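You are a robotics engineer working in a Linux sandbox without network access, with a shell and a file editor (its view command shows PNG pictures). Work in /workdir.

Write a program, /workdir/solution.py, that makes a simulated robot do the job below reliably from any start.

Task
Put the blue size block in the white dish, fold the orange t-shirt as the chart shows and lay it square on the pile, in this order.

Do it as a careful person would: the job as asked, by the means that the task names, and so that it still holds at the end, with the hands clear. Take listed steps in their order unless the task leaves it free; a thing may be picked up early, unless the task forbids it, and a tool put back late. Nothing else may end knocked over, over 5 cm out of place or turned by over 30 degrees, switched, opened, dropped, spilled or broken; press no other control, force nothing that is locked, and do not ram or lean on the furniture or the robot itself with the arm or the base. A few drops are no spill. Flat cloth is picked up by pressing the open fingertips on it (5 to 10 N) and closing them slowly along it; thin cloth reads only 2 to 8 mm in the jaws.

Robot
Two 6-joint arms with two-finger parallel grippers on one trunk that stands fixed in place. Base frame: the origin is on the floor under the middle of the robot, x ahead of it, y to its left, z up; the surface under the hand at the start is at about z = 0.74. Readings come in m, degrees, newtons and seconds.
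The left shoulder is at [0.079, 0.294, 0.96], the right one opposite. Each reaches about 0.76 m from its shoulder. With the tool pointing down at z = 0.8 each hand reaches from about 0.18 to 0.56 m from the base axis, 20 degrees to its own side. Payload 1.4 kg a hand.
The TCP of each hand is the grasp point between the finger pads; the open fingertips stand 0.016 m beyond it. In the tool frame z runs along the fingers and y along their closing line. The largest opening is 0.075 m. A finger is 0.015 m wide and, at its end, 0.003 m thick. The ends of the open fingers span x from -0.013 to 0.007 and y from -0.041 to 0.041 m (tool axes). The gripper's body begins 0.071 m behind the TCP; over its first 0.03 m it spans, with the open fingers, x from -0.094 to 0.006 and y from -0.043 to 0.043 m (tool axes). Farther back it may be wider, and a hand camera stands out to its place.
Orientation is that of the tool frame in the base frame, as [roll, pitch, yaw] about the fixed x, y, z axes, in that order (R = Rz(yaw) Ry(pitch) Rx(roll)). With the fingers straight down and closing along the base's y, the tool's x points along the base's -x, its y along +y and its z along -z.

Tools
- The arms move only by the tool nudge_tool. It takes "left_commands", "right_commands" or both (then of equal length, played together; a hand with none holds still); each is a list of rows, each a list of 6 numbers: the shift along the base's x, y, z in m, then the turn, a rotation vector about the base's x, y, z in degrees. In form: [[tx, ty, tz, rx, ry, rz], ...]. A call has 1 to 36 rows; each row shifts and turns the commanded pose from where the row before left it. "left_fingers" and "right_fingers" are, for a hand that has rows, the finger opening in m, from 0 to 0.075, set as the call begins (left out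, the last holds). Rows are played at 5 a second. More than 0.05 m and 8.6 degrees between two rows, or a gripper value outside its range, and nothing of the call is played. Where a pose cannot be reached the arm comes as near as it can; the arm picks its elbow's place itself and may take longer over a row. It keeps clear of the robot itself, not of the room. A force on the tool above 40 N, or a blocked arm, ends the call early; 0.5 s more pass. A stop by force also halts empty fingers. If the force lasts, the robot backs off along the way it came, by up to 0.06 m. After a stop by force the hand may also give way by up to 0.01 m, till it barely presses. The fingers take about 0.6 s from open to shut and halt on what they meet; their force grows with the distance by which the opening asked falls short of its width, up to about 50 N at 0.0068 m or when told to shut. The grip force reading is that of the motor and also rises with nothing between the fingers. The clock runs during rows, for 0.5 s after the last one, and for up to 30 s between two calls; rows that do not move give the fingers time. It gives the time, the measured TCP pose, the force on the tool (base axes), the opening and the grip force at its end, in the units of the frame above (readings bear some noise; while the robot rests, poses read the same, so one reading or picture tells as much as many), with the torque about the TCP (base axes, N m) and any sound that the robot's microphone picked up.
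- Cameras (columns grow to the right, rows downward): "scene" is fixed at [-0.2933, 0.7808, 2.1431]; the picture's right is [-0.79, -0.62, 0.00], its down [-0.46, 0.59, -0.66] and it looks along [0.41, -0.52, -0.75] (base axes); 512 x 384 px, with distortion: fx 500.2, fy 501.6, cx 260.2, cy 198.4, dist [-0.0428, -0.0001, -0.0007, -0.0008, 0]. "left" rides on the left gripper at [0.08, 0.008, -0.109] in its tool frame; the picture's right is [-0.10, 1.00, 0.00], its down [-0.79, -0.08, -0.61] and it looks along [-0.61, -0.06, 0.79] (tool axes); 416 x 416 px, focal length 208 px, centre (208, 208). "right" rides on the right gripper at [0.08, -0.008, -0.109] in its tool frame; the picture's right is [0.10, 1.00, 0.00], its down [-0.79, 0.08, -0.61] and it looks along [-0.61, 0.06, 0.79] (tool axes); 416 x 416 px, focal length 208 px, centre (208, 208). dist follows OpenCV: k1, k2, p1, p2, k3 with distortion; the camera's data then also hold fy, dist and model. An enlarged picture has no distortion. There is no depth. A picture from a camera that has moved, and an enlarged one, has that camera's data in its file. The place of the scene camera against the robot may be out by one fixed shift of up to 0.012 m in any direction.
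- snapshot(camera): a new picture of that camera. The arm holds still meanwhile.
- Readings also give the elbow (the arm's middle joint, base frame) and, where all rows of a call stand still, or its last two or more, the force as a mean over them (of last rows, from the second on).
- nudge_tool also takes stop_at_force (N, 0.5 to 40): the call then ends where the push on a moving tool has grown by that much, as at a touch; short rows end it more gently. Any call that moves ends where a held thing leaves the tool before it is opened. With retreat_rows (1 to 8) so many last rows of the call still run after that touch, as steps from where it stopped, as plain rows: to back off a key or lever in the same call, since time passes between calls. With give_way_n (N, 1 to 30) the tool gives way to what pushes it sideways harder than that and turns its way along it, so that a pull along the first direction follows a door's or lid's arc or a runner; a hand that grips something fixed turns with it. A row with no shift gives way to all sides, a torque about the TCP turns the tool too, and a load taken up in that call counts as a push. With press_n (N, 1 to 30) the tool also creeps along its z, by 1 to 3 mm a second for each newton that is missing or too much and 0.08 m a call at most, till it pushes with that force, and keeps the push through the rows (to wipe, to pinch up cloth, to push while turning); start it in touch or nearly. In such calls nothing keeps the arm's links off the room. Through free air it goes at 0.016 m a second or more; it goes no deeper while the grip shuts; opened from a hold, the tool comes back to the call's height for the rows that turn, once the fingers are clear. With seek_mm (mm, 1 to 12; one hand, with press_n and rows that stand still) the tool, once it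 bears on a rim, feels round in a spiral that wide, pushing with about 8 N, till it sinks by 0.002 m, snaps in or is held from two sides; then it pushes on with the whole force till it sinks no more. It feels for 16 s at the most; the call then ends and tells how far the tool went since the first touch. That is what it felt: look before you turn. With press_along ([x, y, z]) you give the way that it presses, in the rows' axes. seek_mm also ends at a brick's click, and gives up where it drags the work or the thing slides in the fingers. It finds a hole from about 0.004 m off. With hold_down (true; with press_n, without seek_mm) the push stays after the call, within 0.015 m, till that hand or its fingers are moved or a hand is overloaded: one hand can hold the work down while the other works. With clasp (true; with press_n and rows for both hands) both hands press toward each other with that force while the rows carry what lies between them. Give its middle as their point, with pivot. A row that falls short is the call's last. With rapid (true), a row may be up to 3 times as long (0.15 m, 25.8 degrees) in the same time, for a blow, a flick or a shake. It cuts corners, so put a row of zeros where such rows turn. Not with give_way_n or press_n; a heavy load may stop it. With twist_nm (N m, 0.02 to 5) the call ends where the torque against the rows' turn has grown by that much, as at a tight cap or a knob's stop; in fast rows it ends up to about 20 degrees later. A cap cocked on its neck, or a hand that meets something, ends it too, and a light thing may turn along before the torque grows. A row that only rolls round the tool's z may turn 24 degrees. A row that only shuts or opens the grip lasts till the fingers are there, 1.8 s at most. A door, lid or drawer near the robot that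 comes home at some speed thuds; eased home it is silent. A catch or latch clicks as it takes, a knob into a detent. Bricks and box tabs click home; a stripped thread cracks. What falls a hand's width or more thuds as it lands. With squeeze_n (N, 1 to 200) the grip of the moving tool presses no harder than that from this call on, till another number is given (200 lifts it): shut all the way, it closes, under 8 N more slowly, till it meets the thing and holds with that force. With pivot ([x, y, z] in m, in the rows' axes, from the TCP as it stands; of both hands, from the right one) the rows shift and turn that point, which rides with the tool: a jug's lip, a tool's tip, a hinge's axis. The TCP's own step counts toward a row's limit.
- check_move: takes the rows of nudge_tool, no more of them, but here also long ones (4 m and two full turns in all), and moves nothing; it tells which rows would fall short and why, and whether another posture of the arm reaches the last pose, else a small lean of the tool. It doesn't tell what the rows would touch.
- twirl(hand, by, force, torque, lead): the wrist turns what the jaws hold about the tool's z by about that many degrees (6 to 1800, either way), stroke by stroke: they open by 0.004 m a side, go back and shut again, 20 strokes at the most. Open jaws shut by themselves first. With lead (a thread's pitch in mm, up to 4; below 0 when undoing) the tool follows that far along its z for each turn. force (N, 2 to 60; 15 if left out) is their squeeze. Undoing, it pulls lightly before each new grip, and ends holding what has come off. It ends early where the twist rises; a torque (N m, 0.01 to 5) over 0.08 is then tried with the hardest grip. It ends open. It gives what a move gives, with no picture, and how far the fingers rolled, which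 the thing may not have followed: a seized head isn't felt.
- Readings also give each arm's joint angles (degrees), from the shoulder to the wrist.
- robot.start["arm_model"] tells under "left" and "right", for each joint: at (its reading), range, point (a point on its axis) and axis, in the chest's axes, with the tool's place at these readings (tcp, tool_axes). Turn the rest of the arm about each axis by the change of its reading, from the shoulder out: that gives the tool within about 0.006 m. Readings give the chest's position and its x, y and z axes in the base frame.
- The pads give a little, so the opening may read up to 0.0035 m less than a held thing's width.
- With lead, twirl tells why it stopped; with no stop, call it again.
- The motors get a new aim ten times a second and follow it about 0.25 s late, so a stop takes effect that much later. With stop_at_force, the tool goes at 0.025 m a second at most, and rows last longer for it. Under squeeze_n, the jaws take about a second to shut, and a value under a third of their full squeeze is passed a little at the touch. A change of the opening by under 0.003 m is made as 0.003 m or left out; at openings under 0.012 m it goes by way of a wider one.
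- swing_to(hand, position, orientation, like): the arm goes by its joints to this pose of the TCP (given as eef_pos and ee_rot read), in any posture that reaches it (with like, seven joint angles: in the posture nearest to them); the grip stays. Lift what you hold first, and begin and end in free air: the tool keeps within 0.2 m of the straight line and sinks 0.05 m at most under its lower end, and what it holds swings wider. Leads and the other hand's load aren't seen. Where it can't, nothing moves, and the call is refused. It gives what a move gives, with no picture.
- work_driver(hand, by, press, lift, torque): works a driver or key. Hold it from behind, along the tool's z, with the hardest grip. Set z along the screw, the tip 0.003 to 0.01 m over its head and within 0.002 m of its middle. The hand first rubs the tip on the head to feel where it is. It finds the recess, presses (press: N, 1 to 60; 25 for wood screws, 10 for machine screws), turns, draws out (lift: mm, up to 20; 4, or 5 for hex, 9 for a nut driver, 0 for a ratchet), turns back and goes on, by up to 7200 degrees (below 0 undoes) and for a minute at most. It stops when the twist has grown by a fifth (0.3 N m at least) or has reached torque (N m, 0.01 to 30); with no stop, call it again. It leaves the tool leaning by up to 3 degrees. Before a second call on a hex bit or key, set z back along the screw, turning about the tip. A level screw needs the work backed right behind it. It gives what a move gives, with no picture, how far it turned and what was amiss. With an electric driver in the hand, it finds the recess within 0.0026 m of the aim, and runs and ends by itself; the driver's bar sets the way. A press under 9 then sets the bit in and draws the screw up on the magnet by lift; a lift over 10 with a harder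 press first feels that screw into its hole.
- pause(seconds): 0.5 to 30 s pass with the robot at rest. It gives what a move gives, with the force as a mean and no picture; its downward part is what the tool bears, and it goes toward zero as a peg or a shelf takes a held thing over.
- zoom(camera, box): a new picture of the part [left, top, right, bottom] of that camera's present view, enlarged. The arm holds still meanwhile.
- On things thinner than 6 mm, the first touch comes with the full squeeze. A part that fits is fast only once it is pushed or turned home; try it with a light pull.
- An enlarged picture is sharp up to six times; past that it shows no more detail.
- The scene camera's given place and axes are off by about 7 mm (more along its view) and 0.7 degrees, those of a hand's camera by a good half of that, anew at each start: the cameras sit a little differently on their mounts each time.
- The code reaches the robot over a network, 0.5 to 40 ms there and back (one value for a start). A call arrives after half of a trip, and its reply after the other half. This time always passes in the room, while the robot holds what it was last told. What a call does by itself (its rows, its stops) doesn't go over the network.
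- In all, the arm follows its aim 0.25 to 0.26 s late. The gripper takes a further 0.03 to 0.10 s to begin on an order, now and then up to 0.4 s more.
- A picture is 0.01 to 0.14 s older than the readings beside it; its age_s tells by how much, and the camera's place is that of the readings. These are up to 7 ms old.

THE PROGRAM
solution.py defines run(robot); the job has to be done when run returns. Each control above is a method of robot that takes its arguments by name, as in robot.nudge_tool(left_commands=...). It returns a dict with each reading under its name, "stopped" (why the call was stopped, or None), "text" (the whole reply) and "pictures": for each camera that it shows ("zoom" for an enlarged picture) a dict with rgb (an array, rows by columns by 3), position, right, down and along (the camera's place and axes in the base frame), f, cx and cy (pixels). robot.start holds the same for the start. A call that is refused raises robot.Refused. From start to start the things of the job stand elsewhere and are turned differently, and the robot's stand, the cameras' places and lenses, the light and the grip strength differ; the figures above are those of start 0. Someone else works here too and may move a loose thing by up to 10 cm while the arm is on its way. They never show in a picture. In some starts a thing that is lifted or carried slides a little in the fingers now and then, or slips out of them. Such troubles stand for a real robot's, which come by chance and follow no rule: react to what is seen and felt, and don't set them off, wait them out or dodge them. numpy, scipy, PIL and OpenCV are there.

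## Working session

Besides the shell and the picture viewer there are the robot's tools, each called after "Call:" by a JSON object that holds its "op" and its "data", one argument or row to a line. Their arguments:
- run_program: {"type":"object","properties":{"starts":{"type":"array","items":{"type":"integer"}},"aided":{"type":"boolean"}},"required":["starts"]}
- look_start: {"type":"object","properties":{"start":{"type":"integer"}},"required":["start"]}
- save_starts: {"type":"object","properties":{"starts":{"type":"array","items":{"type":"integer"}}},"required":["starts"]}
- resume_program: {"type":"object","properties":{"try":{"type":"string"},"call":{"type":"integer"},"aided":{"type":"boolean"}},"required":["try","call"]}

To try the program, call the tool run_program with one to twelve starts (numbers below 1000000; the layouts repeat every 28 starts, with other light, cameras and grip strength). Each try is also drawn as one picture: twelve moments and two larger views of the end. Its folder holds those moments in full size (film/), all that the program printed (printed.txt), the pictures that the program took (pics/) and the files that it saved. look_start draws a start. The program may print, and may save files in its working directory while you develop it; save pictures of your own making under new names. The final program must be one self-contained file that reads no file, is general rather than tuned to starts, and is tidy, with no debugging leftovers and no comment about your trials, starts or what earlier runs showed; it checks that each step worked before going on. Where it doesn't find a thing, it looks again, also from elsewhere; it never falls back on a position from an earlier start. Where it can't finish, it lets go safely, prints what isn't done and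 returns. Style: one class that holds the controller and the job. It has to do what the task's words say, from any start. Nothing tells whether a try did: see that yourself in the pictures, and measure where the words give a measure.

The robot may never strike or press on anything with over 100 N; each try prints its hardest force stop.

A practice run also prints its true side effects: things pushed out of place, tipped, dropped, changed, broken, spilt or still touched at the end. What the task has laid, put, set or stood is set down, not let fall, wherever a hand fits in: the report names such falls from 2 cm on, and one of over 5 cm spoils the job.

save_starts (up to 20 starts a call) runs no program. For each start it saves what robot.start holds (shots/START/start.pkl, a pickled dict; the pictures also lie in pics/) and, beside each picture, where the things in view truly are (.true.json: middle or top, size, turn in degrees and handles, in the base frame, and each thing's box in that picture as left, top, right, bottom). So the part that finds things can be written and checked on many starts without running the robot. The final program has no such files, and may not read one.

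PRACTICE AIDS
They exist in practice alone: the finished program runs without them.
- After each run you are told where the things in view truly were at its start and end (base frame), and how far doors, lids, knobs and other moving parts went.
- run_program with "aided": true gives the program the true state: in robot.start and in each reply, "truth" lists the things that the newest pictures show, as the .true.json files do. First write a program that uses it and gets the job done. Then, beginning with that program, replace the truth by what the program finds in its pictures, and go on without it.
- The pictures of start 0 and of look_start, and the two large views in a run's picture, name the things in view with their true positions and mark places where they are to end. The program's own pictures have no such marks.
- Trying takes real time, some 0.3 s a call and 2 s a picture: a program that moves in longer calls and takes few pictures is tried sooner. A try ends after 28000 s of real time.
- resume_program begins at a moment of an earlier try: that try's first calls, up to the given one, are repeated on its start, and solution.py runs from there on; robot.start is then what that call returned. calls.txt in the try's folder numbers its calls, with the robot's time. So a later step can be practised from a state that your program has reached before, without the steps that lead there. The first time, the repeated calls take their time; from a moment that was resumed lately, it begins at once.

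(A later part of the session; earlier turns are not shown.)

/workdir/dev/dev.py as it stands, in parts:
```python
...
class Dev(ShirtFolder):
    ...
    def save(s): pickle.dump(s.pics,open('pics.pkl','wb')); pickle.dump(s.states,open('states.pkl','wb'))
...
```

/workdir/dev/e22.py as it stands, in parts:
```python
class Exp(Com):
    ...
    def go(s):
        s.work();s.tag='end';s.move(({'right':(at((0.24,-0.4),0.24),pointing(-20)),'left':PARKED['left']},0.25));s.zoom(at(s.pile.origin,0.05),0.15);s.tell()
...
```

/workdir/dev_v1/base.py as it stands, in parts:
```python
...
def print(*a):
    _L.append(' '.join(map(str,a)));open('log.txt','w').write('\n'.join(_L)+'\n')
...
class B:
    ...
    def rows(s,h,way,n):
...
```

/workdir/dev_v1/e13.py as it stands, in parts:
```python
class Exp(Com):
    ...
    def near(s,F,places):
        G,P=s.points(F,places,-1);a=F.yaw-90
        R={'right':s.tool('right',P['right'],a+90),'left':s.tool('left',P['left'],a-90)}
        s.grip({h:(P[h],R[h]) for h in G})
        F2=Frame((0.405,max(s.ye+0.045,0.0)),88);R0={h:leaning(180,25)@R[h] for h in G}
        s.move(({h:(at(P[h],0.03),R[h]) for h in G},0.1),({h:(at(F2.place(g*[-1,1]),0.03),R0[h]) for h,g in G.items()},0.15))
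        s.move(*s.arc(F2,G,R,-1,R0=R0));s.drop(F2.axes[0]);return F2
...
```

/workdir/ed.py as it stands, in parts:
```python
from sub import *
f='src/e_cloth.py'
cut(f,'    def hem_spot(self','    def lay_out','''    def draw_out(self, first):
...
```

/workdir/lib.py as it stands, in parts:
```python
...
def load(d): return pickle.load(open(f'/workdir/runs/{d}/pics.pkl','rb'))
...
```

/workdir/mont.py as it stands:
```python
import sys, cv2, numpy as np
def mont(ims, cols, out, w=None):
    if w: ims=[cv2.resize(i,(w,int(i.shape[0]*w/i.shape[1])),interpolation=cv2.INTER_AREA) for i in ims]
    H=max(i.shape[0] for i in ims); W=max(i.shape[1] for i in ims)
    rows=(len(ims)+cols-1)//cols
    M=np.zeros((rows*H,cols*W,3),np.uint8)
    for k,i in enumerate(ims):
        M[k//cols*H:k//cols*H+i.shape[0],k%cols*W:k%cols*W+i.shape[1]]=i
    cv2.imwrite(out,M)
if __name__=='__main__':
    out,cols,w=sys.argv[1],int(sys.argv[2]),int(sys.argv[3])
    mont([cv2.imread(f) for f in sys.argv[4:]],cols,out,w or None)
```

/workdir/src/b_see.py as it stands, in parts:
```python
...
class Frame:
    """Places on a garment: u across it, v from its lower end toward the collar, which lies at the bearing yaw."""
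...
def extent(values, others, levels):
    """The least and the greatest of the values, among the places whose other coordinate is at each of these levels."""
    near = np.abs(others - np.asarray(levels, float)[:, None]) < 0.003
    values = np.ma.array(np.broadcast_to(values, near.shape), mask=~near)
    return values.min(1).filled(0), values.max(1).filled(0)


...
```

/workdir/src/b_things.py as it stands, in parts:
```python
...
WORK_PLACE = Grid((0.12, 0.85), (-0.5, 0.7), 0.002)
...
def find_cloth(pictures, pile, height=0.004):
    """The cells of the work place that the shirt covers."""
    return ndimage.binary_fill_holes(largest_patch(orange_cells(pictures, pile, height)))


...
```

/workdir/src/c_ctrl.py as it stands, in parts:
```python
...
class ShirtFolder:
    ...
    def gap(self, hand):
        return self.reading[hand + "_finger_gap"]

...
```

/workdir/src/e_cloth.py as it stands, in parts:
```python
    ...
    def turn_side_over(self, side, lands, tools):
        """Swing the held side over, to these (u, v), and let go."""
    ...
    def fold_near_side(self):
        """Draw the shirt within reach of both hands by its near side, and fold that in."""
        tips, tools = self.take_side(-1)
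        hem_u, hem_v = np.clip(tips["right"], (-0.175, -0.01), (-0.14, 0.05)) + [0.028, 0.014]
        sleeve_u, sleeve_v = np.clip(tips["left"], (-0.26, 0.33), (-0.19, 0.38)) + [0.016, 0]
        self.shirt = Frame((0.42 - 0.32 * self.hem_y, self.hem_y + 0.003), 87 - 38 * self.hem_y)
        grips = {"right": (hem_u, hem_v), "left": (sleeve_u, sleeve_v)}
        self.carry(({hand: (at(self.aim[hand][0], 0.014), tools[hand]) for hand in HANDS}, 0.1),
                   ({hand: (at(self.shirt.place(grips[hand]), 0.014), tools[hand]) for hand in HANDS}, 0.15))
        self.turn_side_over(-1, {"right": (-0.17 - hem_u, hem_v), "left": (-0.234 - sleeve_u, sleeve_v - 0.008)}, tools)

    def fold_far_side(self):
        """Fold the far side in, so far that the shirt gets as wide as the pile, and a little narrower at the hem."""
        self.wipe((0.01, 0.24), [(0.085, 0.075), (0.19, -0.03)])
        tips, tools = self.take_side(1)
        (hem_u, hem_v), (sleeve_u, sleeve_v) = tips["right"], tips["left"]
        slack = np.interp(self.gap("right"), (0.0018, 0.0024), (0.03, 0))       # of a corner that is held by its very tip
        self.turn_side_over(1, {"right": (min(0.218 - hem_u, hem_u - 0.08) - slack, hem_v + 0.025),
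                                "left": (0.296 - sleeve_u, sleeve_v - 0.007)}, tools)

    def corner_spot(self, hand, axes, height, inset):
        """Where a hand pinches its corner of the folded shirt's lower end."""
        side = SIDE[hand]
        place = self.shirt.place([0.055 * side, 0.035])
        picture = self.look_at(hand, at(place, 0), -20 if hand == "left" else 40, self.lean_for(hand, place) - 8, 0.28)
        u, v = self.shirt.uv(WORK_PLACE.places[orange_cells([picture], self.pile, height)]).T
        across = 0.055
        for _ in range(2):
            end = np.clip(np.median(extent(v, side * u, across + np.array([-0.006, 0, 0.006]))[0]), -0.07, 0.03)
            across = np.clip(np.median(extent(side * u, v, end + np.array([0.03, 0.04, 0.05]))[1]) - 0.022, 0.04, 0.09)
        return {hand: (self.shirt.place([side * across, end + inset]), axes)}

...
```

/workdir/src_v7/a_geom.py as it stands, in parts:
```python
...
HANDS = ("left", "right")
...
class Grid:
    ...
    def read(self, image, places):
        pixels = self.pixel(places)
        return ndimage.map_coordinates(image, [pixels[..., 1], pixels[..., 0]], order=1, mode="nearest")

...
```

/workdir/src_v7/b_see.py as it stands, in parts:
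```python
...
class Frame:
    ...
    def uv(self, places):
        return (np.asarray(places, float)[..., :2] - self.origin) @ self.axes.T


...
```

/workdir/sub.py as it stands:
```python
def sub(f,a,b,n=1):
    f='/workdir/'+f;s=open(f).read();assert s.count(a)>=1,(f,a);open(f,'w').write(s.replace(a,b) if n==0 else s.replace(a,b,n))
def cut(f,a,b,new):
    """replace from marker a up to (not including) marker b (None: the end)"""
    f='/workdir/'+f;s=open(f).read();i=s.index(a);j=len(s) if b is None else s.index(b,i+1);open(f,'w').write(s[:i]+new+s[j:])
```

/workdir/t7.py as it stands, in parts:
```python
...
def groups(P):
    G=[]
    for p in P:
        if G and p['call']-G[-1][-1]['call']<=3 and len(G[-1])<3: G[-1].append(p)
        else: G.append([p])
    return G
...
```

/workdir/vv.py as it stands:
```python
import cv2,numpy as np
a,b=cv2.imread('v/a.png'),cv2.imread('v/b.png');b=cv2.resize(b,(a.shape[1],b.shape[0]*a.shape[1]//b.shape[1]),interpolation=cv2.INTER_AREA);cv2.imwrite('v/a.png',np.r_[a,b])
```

```bash
cd /workdir && cat m3.py; python3 m3.py 034; python3 t11.py v/a.png 0.0015 6 034:strip; python3 t11.py v/b.png 0.0015 6 034:packet; cat t11.py
```

```text
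"""m3.py run: strip half widths about the shirt's axis (neck centre -> hem middle), with gaps and tips"""
from lib import *
import re
r=sys.argv[1];lv=[0.03,0.12,0.24,0.34,0.42]
exec(open('t7.py').read().split('ims=[]')[1].split('for a in')[0])
mm=lambda a:(np.array(a)*1000).round().astype(int).tolist();rows=[]
for d in sorted([d[5:-1] for d in glob.glob(f'runs/{r}_start*/')],key=lambda d:int(d.split('start')[1])):
    A=load(d);ST=pickle.load(open(f'runs/{d}/states.pkl','rb'));log=[l.strip() for l in open(f'runs/{d}/log.txt')]
    G=groups([p for p in A if p['tag']=='strip' and p['hand'] in HANDS])
    if not G: continue
    L=[l for l in log if l.startswith(('TIPS','LANDS'))];num=lambda l:mm([float(x) for x in re.findall(r'-?\d+\.\d*',l)][-4:])
    g=[re.findall(r' [lr] (\d+\.\d)',[l for l in log if l.startswith('PINCH '+t)][-1]) for t in('flat','one')]
    P=G[0];st=ST[min(n for n in ST if n>=P[-1]['call'])]['state'];F=Frame(*st['shirt'][1:]);pile=Frame(*st['pile'][1:])
    u,v=F.uv(WORK_PLACE.places[find_cloth(P,pile,0.008)]).T;lo,hi=extent(u,v,lv);N=F.uv(P[-1]['truth']['orange t-shirt']['neck'])
    rows.append(np.r_[lo,hi,N]);print(d[9:],mm(-lo),mm(hi),'N',mm(N),'tips',num(L[0])[::2],num(L[2])[::2],'gaps',*g[0],*g[1],'v',mm([v.min(),v.max()]))
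print('mean',mm(np.mean(rows,0)),'sd',mm(np.std(rows,0)))
84 [73, 81, 91, 98, 90] [104, 116, 118, 115, 111] N [21, 456] tips [-178, -253] [171, 236] gaps 3.7 4.1 3.4 2.0 v [-15, 469]
85 [78, 89, 96, 96, 85] [92, 101, 108, 106, 102] N [17, 458] tips [-173, -255] [169, 241] gaps 2.7 3.8 3.4 2.3 v [-12, 468]
86 [78, 82, 92, 95, 89] [94, 104, 108, 105, 99] N [19, 458] tips [-169, -240] [171, 234] gaps 4.4 2.9 3.9 2.6 v [-14, 469]
87 [73, 83, 95, 96, 94] [98, 107, 107, 108, 98] N [14, 458] tips [-169, -259] [172, 239] gaps 2.7 2.9 4.8 2.4 v [-17, 468]
88 [82, 90, 88, 95, 81] [82, 98, 106, 105, 97] N [22, 456] tips [-168, -254] [172, 236] gaps 2.8 2.7 5.5 3.5 v [-15, 467]
89 [68, 84, 92, 88, 76] [90, 102, 108, 104, 98] N [31, 460] tips [-168, -255] [167, 239] gaps 3.0 3.0 5.3 3.4 v [-16, 468]
90 [79, 86, 91, 89, 78] [59, 80, 95, 97, 94] N [39, 457] tips [-173, -254] [168, 247] gaps 2.5 3.0 5.7 4.5 v [-12, 468]
92 [73, 81, 84, 88, 76] [85, 107, 122, 120, 116] N [40, 457] tips [-154, -257] [174, 250] gaps 3.0 3.0 3.0 2.7 v [-14, 470]
95 [75, 84, 95, 105, 92] [90, 104, 107, 105, 102] N [23, 455] tips [-174, -252] [170, 271] gaps 2.6 3.4 3.1 2.6 v [-16, 462]
97 [69, 80, 93, 99, 97] [112, 116, 116, 114, 111] N [11, 460] tips [-172, -253] [171, 240] gaps 3.5 3.5 3.2 2.4 v [-14, 471]
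101 [73, 91, 98, 100, 91] [89, 104, 111, 112, 105] N [13, 455] tips [-164, -257] [163, 236] gaps 2.6 3.0 3.0 3.3 v [-20, 466]
mean [-75, -85, -92, -96, -86, 90, 104, 110, 108, 103, 23, 457] sd [4, 4, 4, 5, 7, 13, 9, 7, 6, 7, 9, 2]
"""t11.py out step cols run_start:tag[:k] ... views in the frame of the NEXT move after the look (i.e. fitted frame)"""
from lib import *
out,step,cols=sys.argv[1],float(sys.argv[2]),int(sys.argv[3]);ims=[]
exec(open('t7.py').read().split('ims=[]')[1].split('for a in')[0])
for a in sys.argv[4:]:
    r,tags,*k=a.split(':');k=int(k[0]) if k else 0
    for d in sorted(glob.glob(f'runs/{r}' if 'start' in r else f'runs/{r}_*'),key=lambda d:int(d.split('start')[1]) if os.path.isdir(d) else 0):
      if not os.path.exists(d+'/pics.pkl'): continue
      A=load(d[5:]);ST=pickle.load(open(d+'/states.pkl','rb'))
      for tag in tags.split(','):
        G=groups([p for p in A if p['tag']==tag and p['hand'] in HANDS])
        if len(G)<=k or not G: continue
        P=G[k];c=min([n for n in ST if n>P[-1]['call']+1] or [max(ST)]);F=Frame(*ST[c]['state']['shirt'][1:])
        u,v={'flat':((-.29,.29),(-.04,.53)),'smooth':((-.29,.29),(-.04,.53)),'pre':((-.15,.29),(-.04,.53)),'one':((-.15,.29),(-.04,.53)),'packet':((-.15,.15),(-.05,.3))}.get(tag,((-.15,.15),(-.04,.53)))
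        g=FG(F,u,v,step);im=mosaic(P,g,0.005)
        if tag in('flat','one','smooth','pre'): poly(im,g,F.place(PATTERN),(255,255,0))
        else:
            L=0.245 if tag=='packet' else 0.484
            poly(im,g,F.place([(-.1,0),(.1,0),(.1,L),(-.1,L)]))
        t=P[-1]['truth'].get('orange t-shirt')
        if t:
            for n,q in zip(['H1','H2','S2','S1','N'],t['own_corners']+[t['neck']]): dot(im,g,q,name=n)
        label(im,d[14:]+' '+tag);ims.append(im)
mont(ims,cols,out)
```

```bash
cd /workdir && python3 t11.py v/a.png 0.0012 6 034:packet; python3 t11.py v/b.png 0.0022 11 034:strip; python3 vv.py
```

```text
(no output)
```

View /workdir/v/a.png

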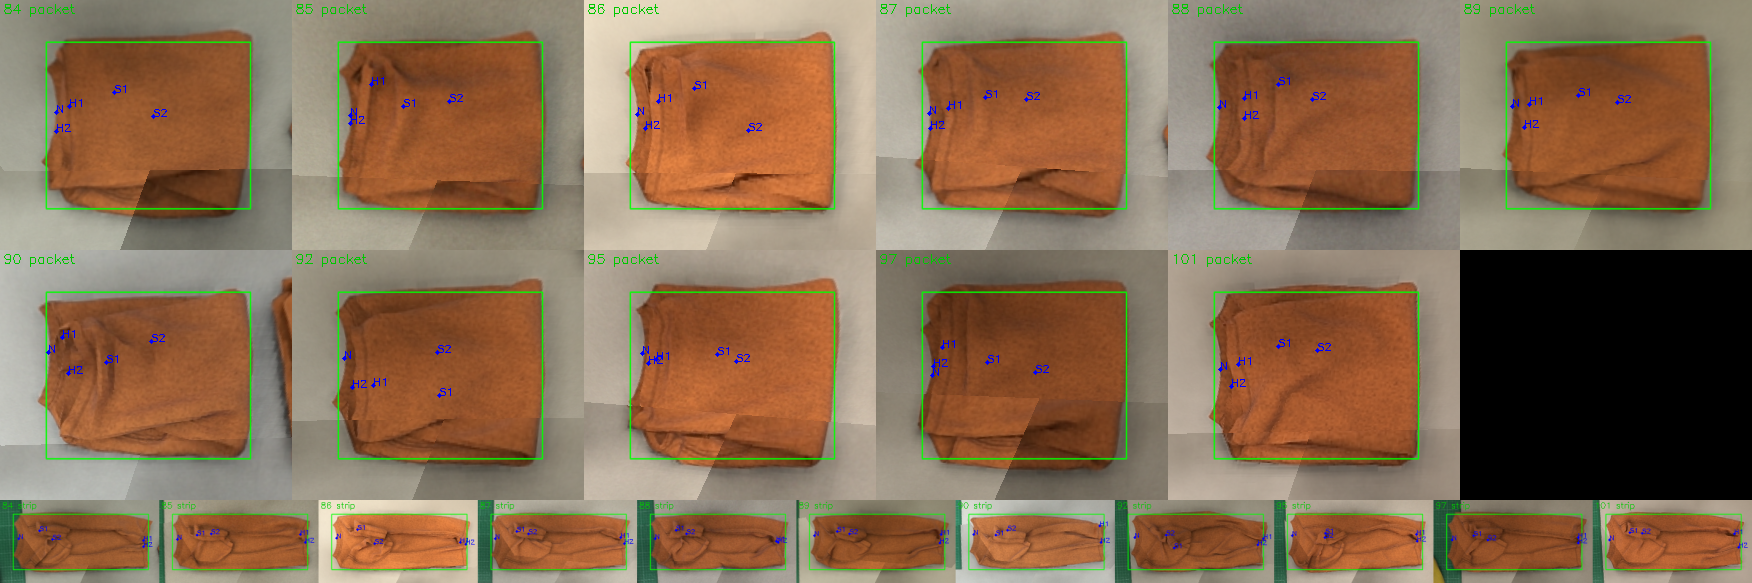

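```bash
cd /workdir && cat > m4.py <<'E'
from lib import *
import re
lv=[0.03,0.12,0.24,0.34,0.42]
exec(open('t7.py').read().split('ims=[]')[1].split('for a in')[0]);rows=[]
for d in sorted(sum(([d[5:-1] for d in glob.glob(f'runs/{r}_start*/')] for r in sys.argv[1:]),[])):
    A=load(d);ST=pickle.load(open(f'runs/{d}/states.pkl','rb'));log=[l.strip() for l in open(f'runs/{d}/log.txt')]
    G=groups([p for p in A if p['tag']=='strip' and p['hand'] in HANDS])
    if not G or d in('033_start36',): continue
    L=[l for l in log if l.startswith(('TIPS','LANDS'))];num=lambda l:np.array([float(x) for x in re.findall(r'-?\d+\.\d*',l)][-4:])*1000
    g=[list(map(float,re.findall(r' [lr] (\d+\.\d)',[l for l in log if l.startswith('PINCH '+t)][-1]))) for t in('flat','one')]
    P=G[0];st=ST[min(n for n in ST if n>=P[-1]['call'])]['state'];F=Frame(*st['shirt'][1:]);pile=Frame(*st['pile'][1:])
    u,v=F.uv(WORK_PLACE.places[find_cloth(P,pile,0.008)]).T;lo,hi=extent(u,v,lv);N=F.uv(P[-1]['truth']['orange t-shirt']['neck'])
    top=v>v.max()-0.035;l2,h2=extent(u,v,[v.max()-0.02]);col=(l2+h2)[0]/2
    rows.append(np.r_[-lo*1000,hi*1000,N[0]*1000,col*1000,num(L[0])[::2],num(L[1])[::2],num(L[2])[::2],num(L[3])[::2],g[0][::-1],g[1][::-1],int(d[:3])])
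np.save('m4.npy',rows)
E
python3 m4.py 031 033 034; cat > m5.py <<'E'
import numpy as np
np.set_printoptions(precision=1,suppress=True,linewidth=200)
R=np.load('m4.npy');near,far,N,col=R[:,:5],R[:,5:10],R[:,10],R[:,11];t0,l0,t1,l1,g0,g1=[R[:,12+2*k:14+2*k] for k in range(6)]
print('N',N.mean(),N.std(),'col',col.mean(),col.std(),np.corrcoef(N,col)[0,1])
def fit(name,y,**X):
    A=np.c_[np.ones(len(y)),np.array([x-x.mean() for x in X.values()]).T];b=np.linalg.lstsq(A,y,rcond=None)[0]
    print(name,f'mean {b[0]:.1f} sd {y.std():.1f} res {(y-A@b).std():.1f}',*[f'| {k}(m {x.mean():.1f} sd {x.std():.1f}): {c:.2f}' for (k,x),c in zip(X.items(),b[1:])])
for k in(0,1): fit(f'farhem{k}',far[:,k],tip=t1[:,0],land=l1[:,0],gap=g1[:,0])
for k in(0,1): fit(f'tothem{k}',far[:,k]+near[:,k],near=near[:,k],land=l1[:,0],gap=g1[:,0])
for k in(2,3,4): fit(f'tot{k}',far[:,k]+near[:,k],near=near[:,k],tip=t1[:,1],land=l1[:,1],gap=g1[:,1],gaph=g1[:,0])
for k in(3,4): fit(f'near{k}+col',near[:,k]+col,tip=t0[:,1],land=l0[:,1],gap=g0[:,1])
fit('near0',near[:,0],tip=t0[:,0],land=l0[:,0],gap=g0[:,0])
for r in np.unique(R[:,-1]): m=R[:,-1]==r;print(r,near[m].mean(0),far[m].mean(0),col[m].mean().round(1),N[m].mean().round(1),(t0+l0)[m].mean(0),(t1+l1)[m].mean(0))
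o=np.argsort(g1[:,0]);print(np.c_[g1[:,0],far[:,0]-(t1+l1)[:,0]/2,far[:,1]-(t1+l1)[:,0]/2][o].T)
o=np.argsort(g1[:,1]);print(np.c_[g1[:,1],far[:,3]-(t1+l1)[:,1]/2,t1[:,1]][o].T)
E
python3 m5.py
```

```text
N 18.998998807381934 9.179838854417184 col 11.359995247429607 5.135205249245716 0.5697278488020379
farhem0 mean 89.4 sd 11.5 res 9.8 | tip(m 168.2 sd 2.8): 1.16 | land(m 45.5 sd 7.4): 0.40 | gap(m 2.6 sd 0.6): -10.59
farhem1 mean 101.7 sd 8.0 res 7.1 | tip(m 168.2 sd 2.8): 0.72 | land(m 45.5 sd 7.4): -0.03 | gap(m 2.6 sd 0.6): -4.80
tothem0 mean 165.6 sd 11.4 res 9.4 | near(m 76.1 sd 6.1): 0.33 | land(m 45.5 sd 7.4): 0.35 | gap(m 2.6 sd 0.6): -11.03
tothem1 mean 187.2 sd 8.4 res 7.0 | near(m 85.5 sd 5.3): 0.56 | land(m 45.5 sd 7.4): -0.11 | gap(m 2.6 sd 0.6): -4.66
tot2 mean 201.6 sd 6.8 res 4.0 | near(m 94.4 sd 5.8): 0.55 | tip(m 241.3 sd 8.7): 0.62 | land(m 51.3 sd 10.7): 0.57 | gap(m 3.9 sd 0.9): -2.65 | gaph(m 2.6 sd 0.6): -2.78
tot3 mean 202.6 sd 8.4 res 4.6 | near(m 95.7 sd 5.5): 0.57 | tip(m 241.3 sd 8.7): 0.74 | land(m 51.3 sd 10.7): 0.72 | gap(m 3.9 sd 0.9): -4.70 | gaph(m 2.6 sd 0.6): -0.60
tot4 mean 191.2 sd 10.1 res 5.8 | near(m 88.8 sd 6.8): 0.90 | tip(m 241.3 sd 8.7): 0.74 | land(m 51.3 sd 10.7): 0.70 | gap(m 3.9 sd 0.9): -4.24 | gaph(m 2.6 sd 0.6): -0.17
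near3+col mean 107.1 sd 5.1 res 4.7 | tip(m -253.5 sd 4.9): -0.45 | land(m 5.5 sd 5.6): -0.71 | gap(m 2.9 sd 0.5): -4.00
near4+col mean 100.2 sd 5.5 res 5.3 | tip(m -253.5 sd 4.9): -0.02 | land(m 5.5 sd 5.6): -0.30 | gap(m 2.9 sd 0.5): -0.11
near0 mean 76.1 sd 6.1 res 6.0 | tip(m -171.2 sd 5.2): 0.25 | land(m -24.0 sd 7.8): 0.03 | gap(m 3.3 sd 0.5): 0.50
31.0 [75.5 84.1 94.4 95.1 89.3] [ 91.6 101.7 104.4 103.1  98.3] 9.8 14.4 [-189.2 -244. ] [215. 286.]
33.0 [78.3 87.7 96.5 96.6 90.8] [ 86.3  99.8 107.6 109.2 105.7] 10.9 20.0 [-198.1 -250. ] [210.3 296. ]
34.0 [74.6 84.7 92.4 95.5 86.3] [ 90.4 103.7 109.6 108.3 103.1] 13.4 22.6 [-198.3 -250. ] [215.7 296. ]
[[  1.8   1.8   1.9   1.9   1.9   2.    2.2   2.2   2.3   2.3   2.3   2.3   2.3   2.4   2.4   2.4   2.5   2.5   2.6   2.6   2.7   2.8   2.9   2.9   3.    3.    3.2   3.2   3.3   3.4   3.5   3.8
    4.5]
 [ -2.5   2.1   4.2  -8.5 -27.7   4.5 -22.6  -2.6 -26.4 -30.4 -17.8 -25.3 -14.7 -23.2 -11.4   2.6  -7.4 -30.7 -14.7 -19.3 -23.9 -36.4  -8.2 -18.5 -15.7 -23.6 -18.3 -25.5 -19.5 -18.8 -26.6 -17.6
  -50.2]
 [ -3.8   3.9  15.1   7.9  -1.1  17.  -10.9   7.4 -15.2 -15.6  -5.  -16.   -5.  -13.8  -2.1   7.4  -1.1 -11.7  -5.2  -4.7  -2.1 -19.6  -1.   -4.2  -3.4 -13.5  -6.6  -8.9  -5.2  -6.6 -11.   -5.
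  -28.5]]
[[  2.2   2.9   3.    3.    3.    3.1   3.1   3.2   3.2   3.2   3.3   3.4   3.4   3.4   3.5   3.6   3.7   3.8   3.9   3.9   3.9   4.    4.2   4.6   4.7   4.8   4.8   5.    5.3   5.3   5.5   5.6
    5.7]
 [-28.  -45.  -36.  -35.7 -28.3 -42.8 -30.6 -35.3 -32.1 -34.1 -42.1 -42.3 -32.7 -40.6 -34.3 -51.4 -36.1 -30.3 -42.8 -42.5 -39.  -44.  -34.8 -37.5 -43.7 -39.6 -43.6 -53.7 -44.3 -42.1 -42.5 -42.2
  -51.3]
 [260.  234.  243.  236.  250.  271.  248.  246.  236.  240.  240.  241.  236.  245.  247.  240.  250.  234.  224.  234.  235.  233.  236.  249.  249.  239.  239.  230.  239.  239.  236.  238.
  247. ]]
```

```bash
cd /workdir && python3 - <<'E'
from sub import *
sub('src/e_cloth.py','''{"right": (-0.17 - hem_u, hem_v), "left": (-0.234 - sleeve_u, sleeve_v - 0.008)}''','''{"right": (-0.176 - hem_u, hem_v), "left": (-0.227 - sleeve_u, sleeve_v - 0.008)}''')
cut('src/e_cloth.py','''        slack = np.interp(self.gap("right")''','''    def corner_spot''','''        # The more cloth the fingers have gathered, the less far it has to go.
        hem_way = np.interp(self.gap("right"), (0.0018, 0.0024, 0.0034, 0.0045), (0.182, 0.208, 0.214, 0.24))
        sleeve_way = np.interp(self.gap("left"), (0.0022, 0.0057), (0.294, 0.316))
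        self.turn_side_over(1, {"right": (min(hem_way - hem_u, hem_u - 0.08), hem_v + 0.025),
                                "left": (sleeve_way - sleeve_u, sleeve_v - 0.007)}, tools)

''')
E
./mk.sh e22 && python3 dry.py 7 18 5 2>&1 | cut -c1-160; python3 -c "print([112+k for k in (0,18,7,9,10,12,14,15,16,19,6,17)])"
```

```text
7 13 239 edge 0.17 hem 0.02
18 15 242 edge 0.27 hem 0.132
#27 t57.1 shake | l [0.41  0.692 0.925]  y-2 l12 t13 | r [ 0.25  -0.28   0.985]  y30 l-0 t0  CL n24 295/125/5/251
5 11 240 edge 0.157 hem 0.042
[112, 130, 119, 121, 122, 124, 126, 127, 128, 131, 118, 129]
```

Call:
{"op": "run_program", "data": {
  "starts": [112,102,119,121,122,124,126,127,128,131,118,129],
  "aided": true
}}

```text
start 112: the program ran to its end; ended at 334 s after 191 calls; force stops 1, the hardest at 40 N; side effects: none; picture: runs/039_start112/film.png
truly, at the start (base frame, m): blue size block middle [0.284, -0.052, 0.791], turned -78.0 degrees; white dish top [0.57, -0.211, 0.744], turned -86.0 degrees; orange t-shirt middle [0.4, 0.198, 0.762], its own corners (two of the hem, then the upper outer ends) [[0.355, 0.185, 0.746], [0.371, 0.196, 0.741], [0.457, 0.142, 0.741], [0.287, 0.295, 0.743]], the middle of its top edge [0.463, 0.262, 0.742], 21% lying open; folded orange t-shirt middle [0.319, -0.051, 0.771], turned -83.0 degrees; folded orange t-shirt middle [0.331, -0.041, 0.75], turned -85.0 degrees; white dish middle [0.57, -0.211, 0.751], turned -86.0 degrees; folding chart middle [0.741, -0.091, 0.873], turned -92.0 degrees
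truly, at the end (base frame, m): blue size block middle [0.564, -0.207, 0.754], turned -89.0 degrees; white dish top [0.57, -0.211, 0.744], turned -86.0 degrees; orange t-shirt middle [0.32, -0.055, 0.796], its own corners (two of the hem, then the upper outer ends) [[0.406, 0.029, 0.783], [0.431, -0.108, 0.789], [0.355, -0.038, 0.791], [0.367, -0.018, 0.798]], the middle of its top edge [0.447, -0.046, 0.771], 29% lying open; folded orange t-shirt middle [0.319, -0.051, 0.771], turned -83.0 degrees; yellow cloth middle [0.379, 0.713, 0.756], its own corners [[0.458, 0.796, 0.743], [0.442, 0.756, 0.743], [0.293, 0.648, 0.743], [0.302, 0.802, 0.743]], 39% lying open; folded orange t-shirt middle [0.331, -0.041, 0.75], turned -85.0 degrees; white dish middle [0.57, -0.211, 0.751], turned -86.0 degrees

start 102: the program ran to its end; ended at 331 s after 192 calls; force stops 0; side effects: none; picture: runs/039_start102/film.png
truly, at the start (base frame, m): blue size block middle [0.427, -0.051, 0.791], turned -102.0 degrees; white dish top [0.7, -0.203, 0.744], turned -91.0 degrees; orange t-shirt middle [0.532, 0.274, 0.762], its own corners (two of the hem, then the upper outer ends) [[0.489, 0.256, 0.746], [0.504, 0.269, 0.741], [0.595, 0.225, 0.741], [0.409, 0.358, 0.743]], the middle of its top edge [0.587, 0.345, 0.742], 21% lying open; folded orange t-shirt middle [0.459, -0.064, 0.771], turned -106.0 degrees; folded orange t-shirt middle [0.469, -0.064, 0.75], turned -109.0 degrees
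truly, at the end (base frame, m): orange t-shirt middle [0.458, -0.066, 0.797], its own corners (two of the hem, then the upper outer ends) [[0.562, -0.022, 0.789], [0.518, -0.165, 0.789], [0.503, -0.083, 0.791], [0.528, -0.038, 0.804]], the middle of its top edge [0.588, -0.088, 0.767], 30% lying open; folded orange t-shirt middle [0.459, -0.064, 0.771], turned -106.0 degrees

start 119: the program ran to its end; ended at 319 s after 181 calls; force stops 0; side effects: none; picture: runs/039_start119/film.png
truly, at the start (base frame, m): blue size block middle [0.348, -0.192, 0.791], turned -85.0 degrees; white dish top [0.622, -0.335, 0.744], turned -112.0 degrees; orange t-shirt middle [0.416, 0.055, 0.762], its own corners (two of the hem, then the upper outer ends) [[0.369, 0.053, 0.746], [0.387, 0.06, 0.741], [0.457, -0.014, 0.741], [0.33, 0.176, 0.744]], the middle of its top edge [0.492, 0.101, 0.742], 21% lying open; folded orange t-shirt middle [0.383, -0.195, 0.771], turned -90.0 degrees; folded orange t-shirt middle [0.392, -0.191, 0.75], turned -92.0 degrees; white dish middle [0.622, -0.335, 0.751], turned -112.0 degrees
truly, at the end (base frame, m): blue size block middle [0.619, -0.331, 0.754], turned -113.0 degrees; white dish top [0.622, -0.335, 0.744], turned -112.0 degrees; orange t-shirt middle [0.379, -0.189, 0.797], its own corners (two of the hem, then the upper outer ends) [[0.458, -0.133, 0.797], [0.471, -0.221, 0.794], [0.43, -0.178, 0.796], [0.433, -0.166, 0.787]], the middle of its top edge [0.506, -0.199, 0.777], 28% lying open; folded orange t-shirt middle [0.383, -0.195, 0.771], turned -90.0 degrees; folded orange t-shirt middle [0.392, -0.191, 0.75], turned -92.0 degrees

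start 121: the program ran to its end; ended at 330 s after 187 calls; force stops 0; side effects: none; picture: runs/039_start121/film.png
truly, at the start (base frame, m): blue size block middle [0.365, -0.237, 0.791], turned -83.0 degrees; white dish top [0.626, -0.211, 0.744], turned -81.0 degrees; orange t-shirt middle [0.509, 0.138, 0.762], its own corners (two of the hem, then the upper outer ends) [[0.462, 0.133, 0.746], [0.48, 0.141, 0.741], [0.556, 0.074, 0.741], [0.413, 0.252, 0.744]], the middle of its top edge [0.581, 0.191, 0.742], 21% lying open; folded orange t-shirt middle [0.399, -0.239, 0.771], turned -88.0 degrees; folded orange t-shirt middle [0.408, -0.234, 0.75], turned -91.0 degrees; white dish middle [0.626, -0.211, 0.751], turned -81.0 degrees
truly, at the end (base frame, m): blue size block middle [0.623, -0.208, 0.754], turned -82.0 degrees; white dish top [0.626, -0.211, 0.744], turned -81.0 degrees; orange t-shirt middle [0.385, -0.237, 0.795], its own corners (two of the hem, then the upper outer ends) [[0.488, -0.199, 0.79], [0.47, -0.268, 0.796], [0.429, -0.218, 0.791], [0.446, -0.183, 0.793]], the middle of its top edge [0.519, -0.234, 0.783], 28% lying open; folded orange t-shirt middle [0.399, -0.239, 0.771], turned -88.0 degrees; folded orange t-shirt middle [0.408, -0.234, 0.75], turned -91.0 degrees; yellow cloth middle [0.486, 0.606, 0.755], its own corners [[0.557, 0.701, 0.743], [0.542, 0.656, 0.743], [0.425, 0.51, 0.743], [0.376, 0.669, 0.743]], 40% lying open; orange dusting brush middle [0.287, 0.735, 0.782], turned -90.0 degrees

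start 122: the program ran to its end; ended at 318 s after 186 calls; force stops 0; side effects: none; picture: runs/039_start122/film.png
truly, at the start (base frame, m): blue size block middle [0.336, -0.214, 0.791], turned -98.0 degrees; white dish top [0.598, -0.186, 0.744], turned -90.0 degrees; orange t-shirt middle [0.438, 0.179, 0.762], its own corners (two of the hem, then the upper outer ends) [[0.392, 0.19, 0.746], [0.412, 0.192, 0.741], [0.461, 0.103, 0.741], [0.387, 0.319, 0.743]], the middle of its top edge [0.524, 0.204, 0.742], 21% lying open; folded orange t-shirt middle [0.368, -0.225, 0.771], turned -103.0 degrees; folded orange t-shirt middle [0.378, -0.228, 0.75], turned -106.0 degrees; white dish middle [0.598, -0.186, 0.751], turned -90.0 degrees
truly, at the end (base frame, m): blue size block middle [0.589, -0.188, 0.754], turned -92.0 degrees; white dish top [0.598, -0.186, 0.744], turned -90.0 degrees; orange t-shirt middle [0.375, -0.222, 0.797], its own corners (two of the hem, then the upper outer ends) [[0.449, -0.206, 0.789], [0.456, -0.296, 0.789], [0.404, -0.21, 0.804], [0.458, -0.159, 0.794]], the middle of its top edge [0.495, -0.247, 0.761], 28% lying open; folded orange t-shirt middle [0.368, -0.225, 0.771], turned -103.0 degrees; folded orange t-shirt middle [0.378, -0.228, 0.75], turned -106.0 degrees

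start 124: the program ran to its end; ended at 310 s after 173 calls; force stops 0; side effects: none; picture: runs/039_start124/film.png
truly, at the start (base frame, m): blue size block middle [0.275, -0.172, 0.791], turned -87.0 degrees; white dish top [0.532, -0.239, 0.744], turned -92.0 degrees; orange t-shirt middle [0.327, 0.162, 0.762], its own corners (two of the hem, then the upper outer ends) [[0.28, 0.156, 0.746], [0.298, 0.164, 0.741], [0.376, 0.099, 0.741], [0.228, 0.273, 0.743]], the middle of its top edge [0.398, 0.217, 0.742], 21% lying open; folded orange t-shirt middle [0.31, -0.176, 0.771], turned -92.0 degrees; folded orange t-shirt middle [0.319, -0.175, 0.75], turned -95.0 degrees; white dish middle [0.532, -0.239, 0.751], turned -92.0 degrees; folding chart middle [0.727, -0.112, 0.873], turned -96.0 degrees
truly, at the end (base frame, m): blue size block middle [0.531, -0.235, 0.754], turned -93.0 degrees; white dish top [0.532, -0.239, 0.744], turned -92.0 degrees; orange t-shirt middle [0.31, -0.174, 0.797], its own corners (two of the hem, then the upper outer ends) [[0.403, -0.144, 0.793], [0.407, -0.201, 0.786], [0.339, -0.155, 0.792], [0.373, -0.138, 0.799]], the middle of its top edge [0.436, -0.193, 0.772], 28% lying open; folded orange t-shirt middle [0.31, -0.176, 0.771], turned -92.0 degrees; folded orange t-shirt middle [0.319, -0.175, 0.75], turned -95.0 degrees; white dish middle [0.532, -0.239, 0.751], turned -92.0 degrees; yellow cloth middle [0.378, 0.719, 0.757], its own corners [[0.458, 0.797, 0.743], [0.441, 0.756, 0.743], [0.286, 0.663, 0.743], [0.302, 0.802, 0.743]], 35% lying open

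start 126: the program ran to its end; ended at 314 s after 176 calls; force stops 0; side effects: none; picture: runs/039_start126/film.png
truly, at the start (base frame, m): blue size block middle [0.316, -0.182, 0.791], turned -73.0 degrees; white dish top [0.6, -0.139, 0.744], turned -77.0 degrees; orange t-shirt middle [0.345, 0.167, 0.762], its own corners (two of the hem, then the upper outer ends) [[0.3, 0.18, 0.746], [0.319, 0.181, 0.741], [0.363, 0.089, 0.741], [0.301, 0.309, 0.743]], the middle of its top edge [0.432, 0.187, 0.742], 21% lying open; folded orange t-shirt middle [0.351, -0.178, 0.771], turned -77.0 degrees; folded orange t-shirt middle [0.361, -0.165, 0.75], turned -80.0 degrees; white dish middle [0.6, -0.139, 0.751], turned -77.0 degrees
truly, at the end (base frame, m): blue size block middle [0.596, -0.135, 0.754], turned -79.0 degrees; white dish top [0.6, -0.139, 0.744], turned -77.0 degrees; orange t-shirt middle [0.334, -0.178, 0.797], its own corners (two of the hem, then the upper outer ends) [[0.406, -0.14, 0.793], [0.437, -0.206, 0.788], [0.374, -0.169, 0.796], [0.378, -0.101, 0.797]], the middle of its top edge [0.47, -0.159, 0.783], 30% lying open; folded orange t-shirt middle [0.351, -0.178, 0.771], turned -77.0 degrees; folded orange t-shirt middle [0.361, -0.165, 0.75], turned -80.0 degrees

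start 127: the program ran to its end; ended at 312 s after 180 calls; force stops 0; side effects: none; picture: runs/039_start127/film.png
truly, at the start (base frame, m): blue size block middle [0.344, -0.218, 0.791], turned -73.0 degrees; white dish top [0.6, -0.28, 0.744], turned -90.0 degrees; orange t-shirt middle [0.347, 0.112, 0.762], its own corners (two of the hem, then the upper outer ends) [[0.3, 0.11, 0.746], [0.318, 0.116, 0.741], [0.389, 0.044, 0.741], [0.26, 0.232, 0.744]], the middle of its top edge [0.423, 0.159, 0.742], 21% lying open; folded orange t-shirt middle [0.378, -0.214, 0.771], turned -77.0 degrees; folded orange t-shirt middle [0.389, -0.201, 0.75], turned -80.0 degrees; white dish middle [0.6, -0.28, 0.751], turned -90.0 degrees
truly, at the end (base frame, m): blue size block middle [0.603, -0.278, 0.754], turned -91.0 degrees; white dish top [0.6, -0.28, 0.744], turned -90.0 degrees; orange t-shirt middle [0.351, -0.228, 0.795], its own corners (two of the hem, then the upper outer ends) [[0.423, -0.192, 0.786], [0.458, -0.283, 0.788], [0.37, -0.196, 0.807], [0.415, -0.16, 0.788]], the middle of its top edge [0.489, -0.218, 0.783], 30% lying open; folded orange t-shirt middle [0.378, -0.214, 0.771], turned -77.0 degrees; folded orange t-shirt middle [0.389, -0.201, 0.75], turned -80.0 degrees
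Not done: lay it on the pile (the shirt does not lie square and face up on the pile).

start 128: the program ran to its end; ended at 316 s after 181 calls; force stops 0; side effects: none; picture: runs/039_start128/film.png
truly, at the start (base frame, m): blue size block middle [0.326, -0.186, 0.791], turned -78.0 degrees; white dish top [0.584, -0.155, 0.744], turned -94.0 degrees; orange t-shirt middle [0.436, 0.191, 0.762], its own corners (two of the hem, then the upper outer ends) [[0.391, 0.204, 0.746], [0.41, 0.204, 0.741], [0.455, 0.113, 0.741], [0.391, 0.332, 0.744]], the middle of its top edge [0.523, 0.212, 0.742], 21% lying open; folded orange t-shirt middle [0.361, -0.185, 0.771], turned -82.0 degrees; folded orange t-shirt middle [0.373, -0.174, 0.75], turned -85.0 degrees; white dish middle [0.584, -0.155, 0.751], turned -94.0 degrees
truly, at the end (base frame, m): blue size block middle [0.585, -0.151, 0.754], turned -91.0 degrees; white dish top [0.584, -0.155, 0.744], turned -94.0 degrees; orange t-shirt middle [0.348, -0.175, 0.798], its own corners (two of the hem, then the upper outer ends) [[0.44, -0.145, 0.795], [0.444, -0.208, 0.794], [0.385, -0.161, 0.797], [0.383, -0.115, 0.797]], the middle of its top edge [0.478, -0.154, 0.781], 27% lying open; folded orange t-shirt middle [0.361, -0.185, 0.771], turned -82.0 degrees; folded orange t-shirt middle [0.373, -0.174, 0.75], turned -85.0 degrees

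start 131: the program ran to its end; ended at 328 s after 192 calls; force stops 1, the hardest at 40 N; side effects: none; picture: runs/039_start131/film.png
truly, at the start (base frame, m): blue size block middle [0.368, -0.236, 0.791], turned -72.0 degrees; white dish top [0.637, -0.224, 0.744], turned -103.0 degrees; orange t-shirt middle [0.492, 0.221, 0.762], its own corners (two of the hem, then the upper outer ends) [[0.445, 0.229, 0.746], [0.465, 0.232, 0.741], [0.519, 0.146, 0.741], [0.432, 0.357, 0.743]], the middle of its top edge [0.576, 0.252, 0.742], 21% lying open; folded orange t-shirt middle [0.403, -0.232, 0.771], turned -77.0 degrees; folded orange t-shirt middle [0.413, -0.219, 0.75], turned -79.0 degrees; white dish middle [0.637, -0.224, 0.751], turned -103.0 degrees
truly, at the end (base frame, m): blue size block middle [0.634, -0.226, 0.754], turned -101.0 degrees; white dish top [0.637, -0.224, 0.744], turned -103.0 degrees; orange t-shirt middle [0.402, -0.232, 0.797], its own corners (two of the hem, then the upper outer ends) [[0.491, -0.192, 0.792], [0.519, -0.264, 0.79], [0.421, -0.199, 0.799], [0.456, -0.175, 0.796]], the middle of its top edge [0.519, -0.205, 0.781], 27% lying open; folded orange t-shirt middle [0.403, -0.232, 0.771], turned -77.0 degrees; folded orange t-shirt middle [0.413, -0.219, 0.75], turned -79.0 degrees

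start 118: the program ran to its end; ended at 351 s after 202 calls; force stops 0; side effects: none; picture: runs/039_start118/film.png
truly, at the start (base frame, m): blue size block middle [0.356, -0.116, 0.791], turned -87.0 degrees; white dish top [0.623, -0.213, 0.744], turned -68.0 degrees; orange t-shirt middle [0.477, 0.188, 0.762], its own corners (two of the hem, then the upper outer ends) [[0.43, 0.191, 0.746], [0.449, 0.196, 0.741], [0.511, 0.116, 0.741], [0.404, 0.317, 0.743]], the middle of its top edge [0.558, 0.226, 0.742], 21% lying open; folded orange t-shirt middle [0.39, -0.121, 0.771], turned -92.0 degrees; folded orange t-shirt middle [0.399, -0.12, 0.75], turned -95.0 degrees; white dish middle [0.623, -0.213, 0.751], turned -68.0 degrees
truly, at the end (base frame, m): blue size block middle [0.625, -0.207, 0.754], turned -68.0 degrees; white dish top [0.623, -0.213, 0.744], turned -68.0 degrees; orange t-shirt middle [0.385, -0.118, 0.797], its own corners (two of the hem, then the upper outer ends) [[0.475, -0.054, 0.799], [0.485, -0.16, 0.786], [0.399, -0.091, 0.803], [0.445, -0.079, 0.793]], the middle of its top edge [0.515, -0.13, 0.777], 27% lying open; folded orange t-shirt middle [0.39, -0.121, 0.771], turned -92.0 degrees; folded orange t-shirt middle [0.399, -0.12, 0.75], turned -95.0 degrees

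start 129: the program ran to its end; ended at 316 s after 180 calls; force stops 0; side effects: none; picture: runs/039_start129/film.png
truly, at the start (base frame, m): blue size block middle [0.333, -0.216, 0.791], turned -101.0 degrees; white dish top [0.593, -0.245, 0.744], turned -91.0 degrees; orange t-shirt middle [0.348, 0.181, 0.762], its own corners (two of the hem, then the upper outer ends) [[0.301, 0.179, 0.746], [0.319, 0.186, 0.741], [0.39, 0.112, 0.741], [0.262, 0.301, 0.744]], the middle of its top edge [0.424, 0.227, 0.742], 21% lying open; folded orange t-shirt middle [0.365, -0.229, 0.771], turned -106.0 degrees; folded orange t-shirt middle [0.375, -0.23, 0.75], turned -108.0 degrees; white dish middle [0.593, -0.245, 0.751], turned -91.0 degrees
truly, at the end (base frame, m): blue size block middle [0.594, -0.238, 0.754], turned -92.0 degrees; white dish top [0.593, -0.245, 0.744], turned -91.0 degrees; orange t-shirt middle [0.358, -0.221, 0.796], its own corners (two of the hem, then the upper outer ends) [[0.481, -0.17, 0.79], [0.451, -0.285, 0.788], [0.395, -0.205, 0.808], [0.431, -0.212, 0.788]], the middle of its top edge [0.482, -0.266, 0.78], 28% lying open; folded orange t-shirt middle [0.365, -0.229, 0.771], turned -106.0 degrees; folded orange t-shirt middle [0.375, -0.23, 0.75], turned -108.0 degrees; yellow cloth middle [0.428, 0.668, 0.757], its own corners [[0.508, 0.746, 0.743], [0.491, 0.706, 0.743], [0.337, 0.612, 0.743], [0.352, 0.752, 0.743]], 35% lying open
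```

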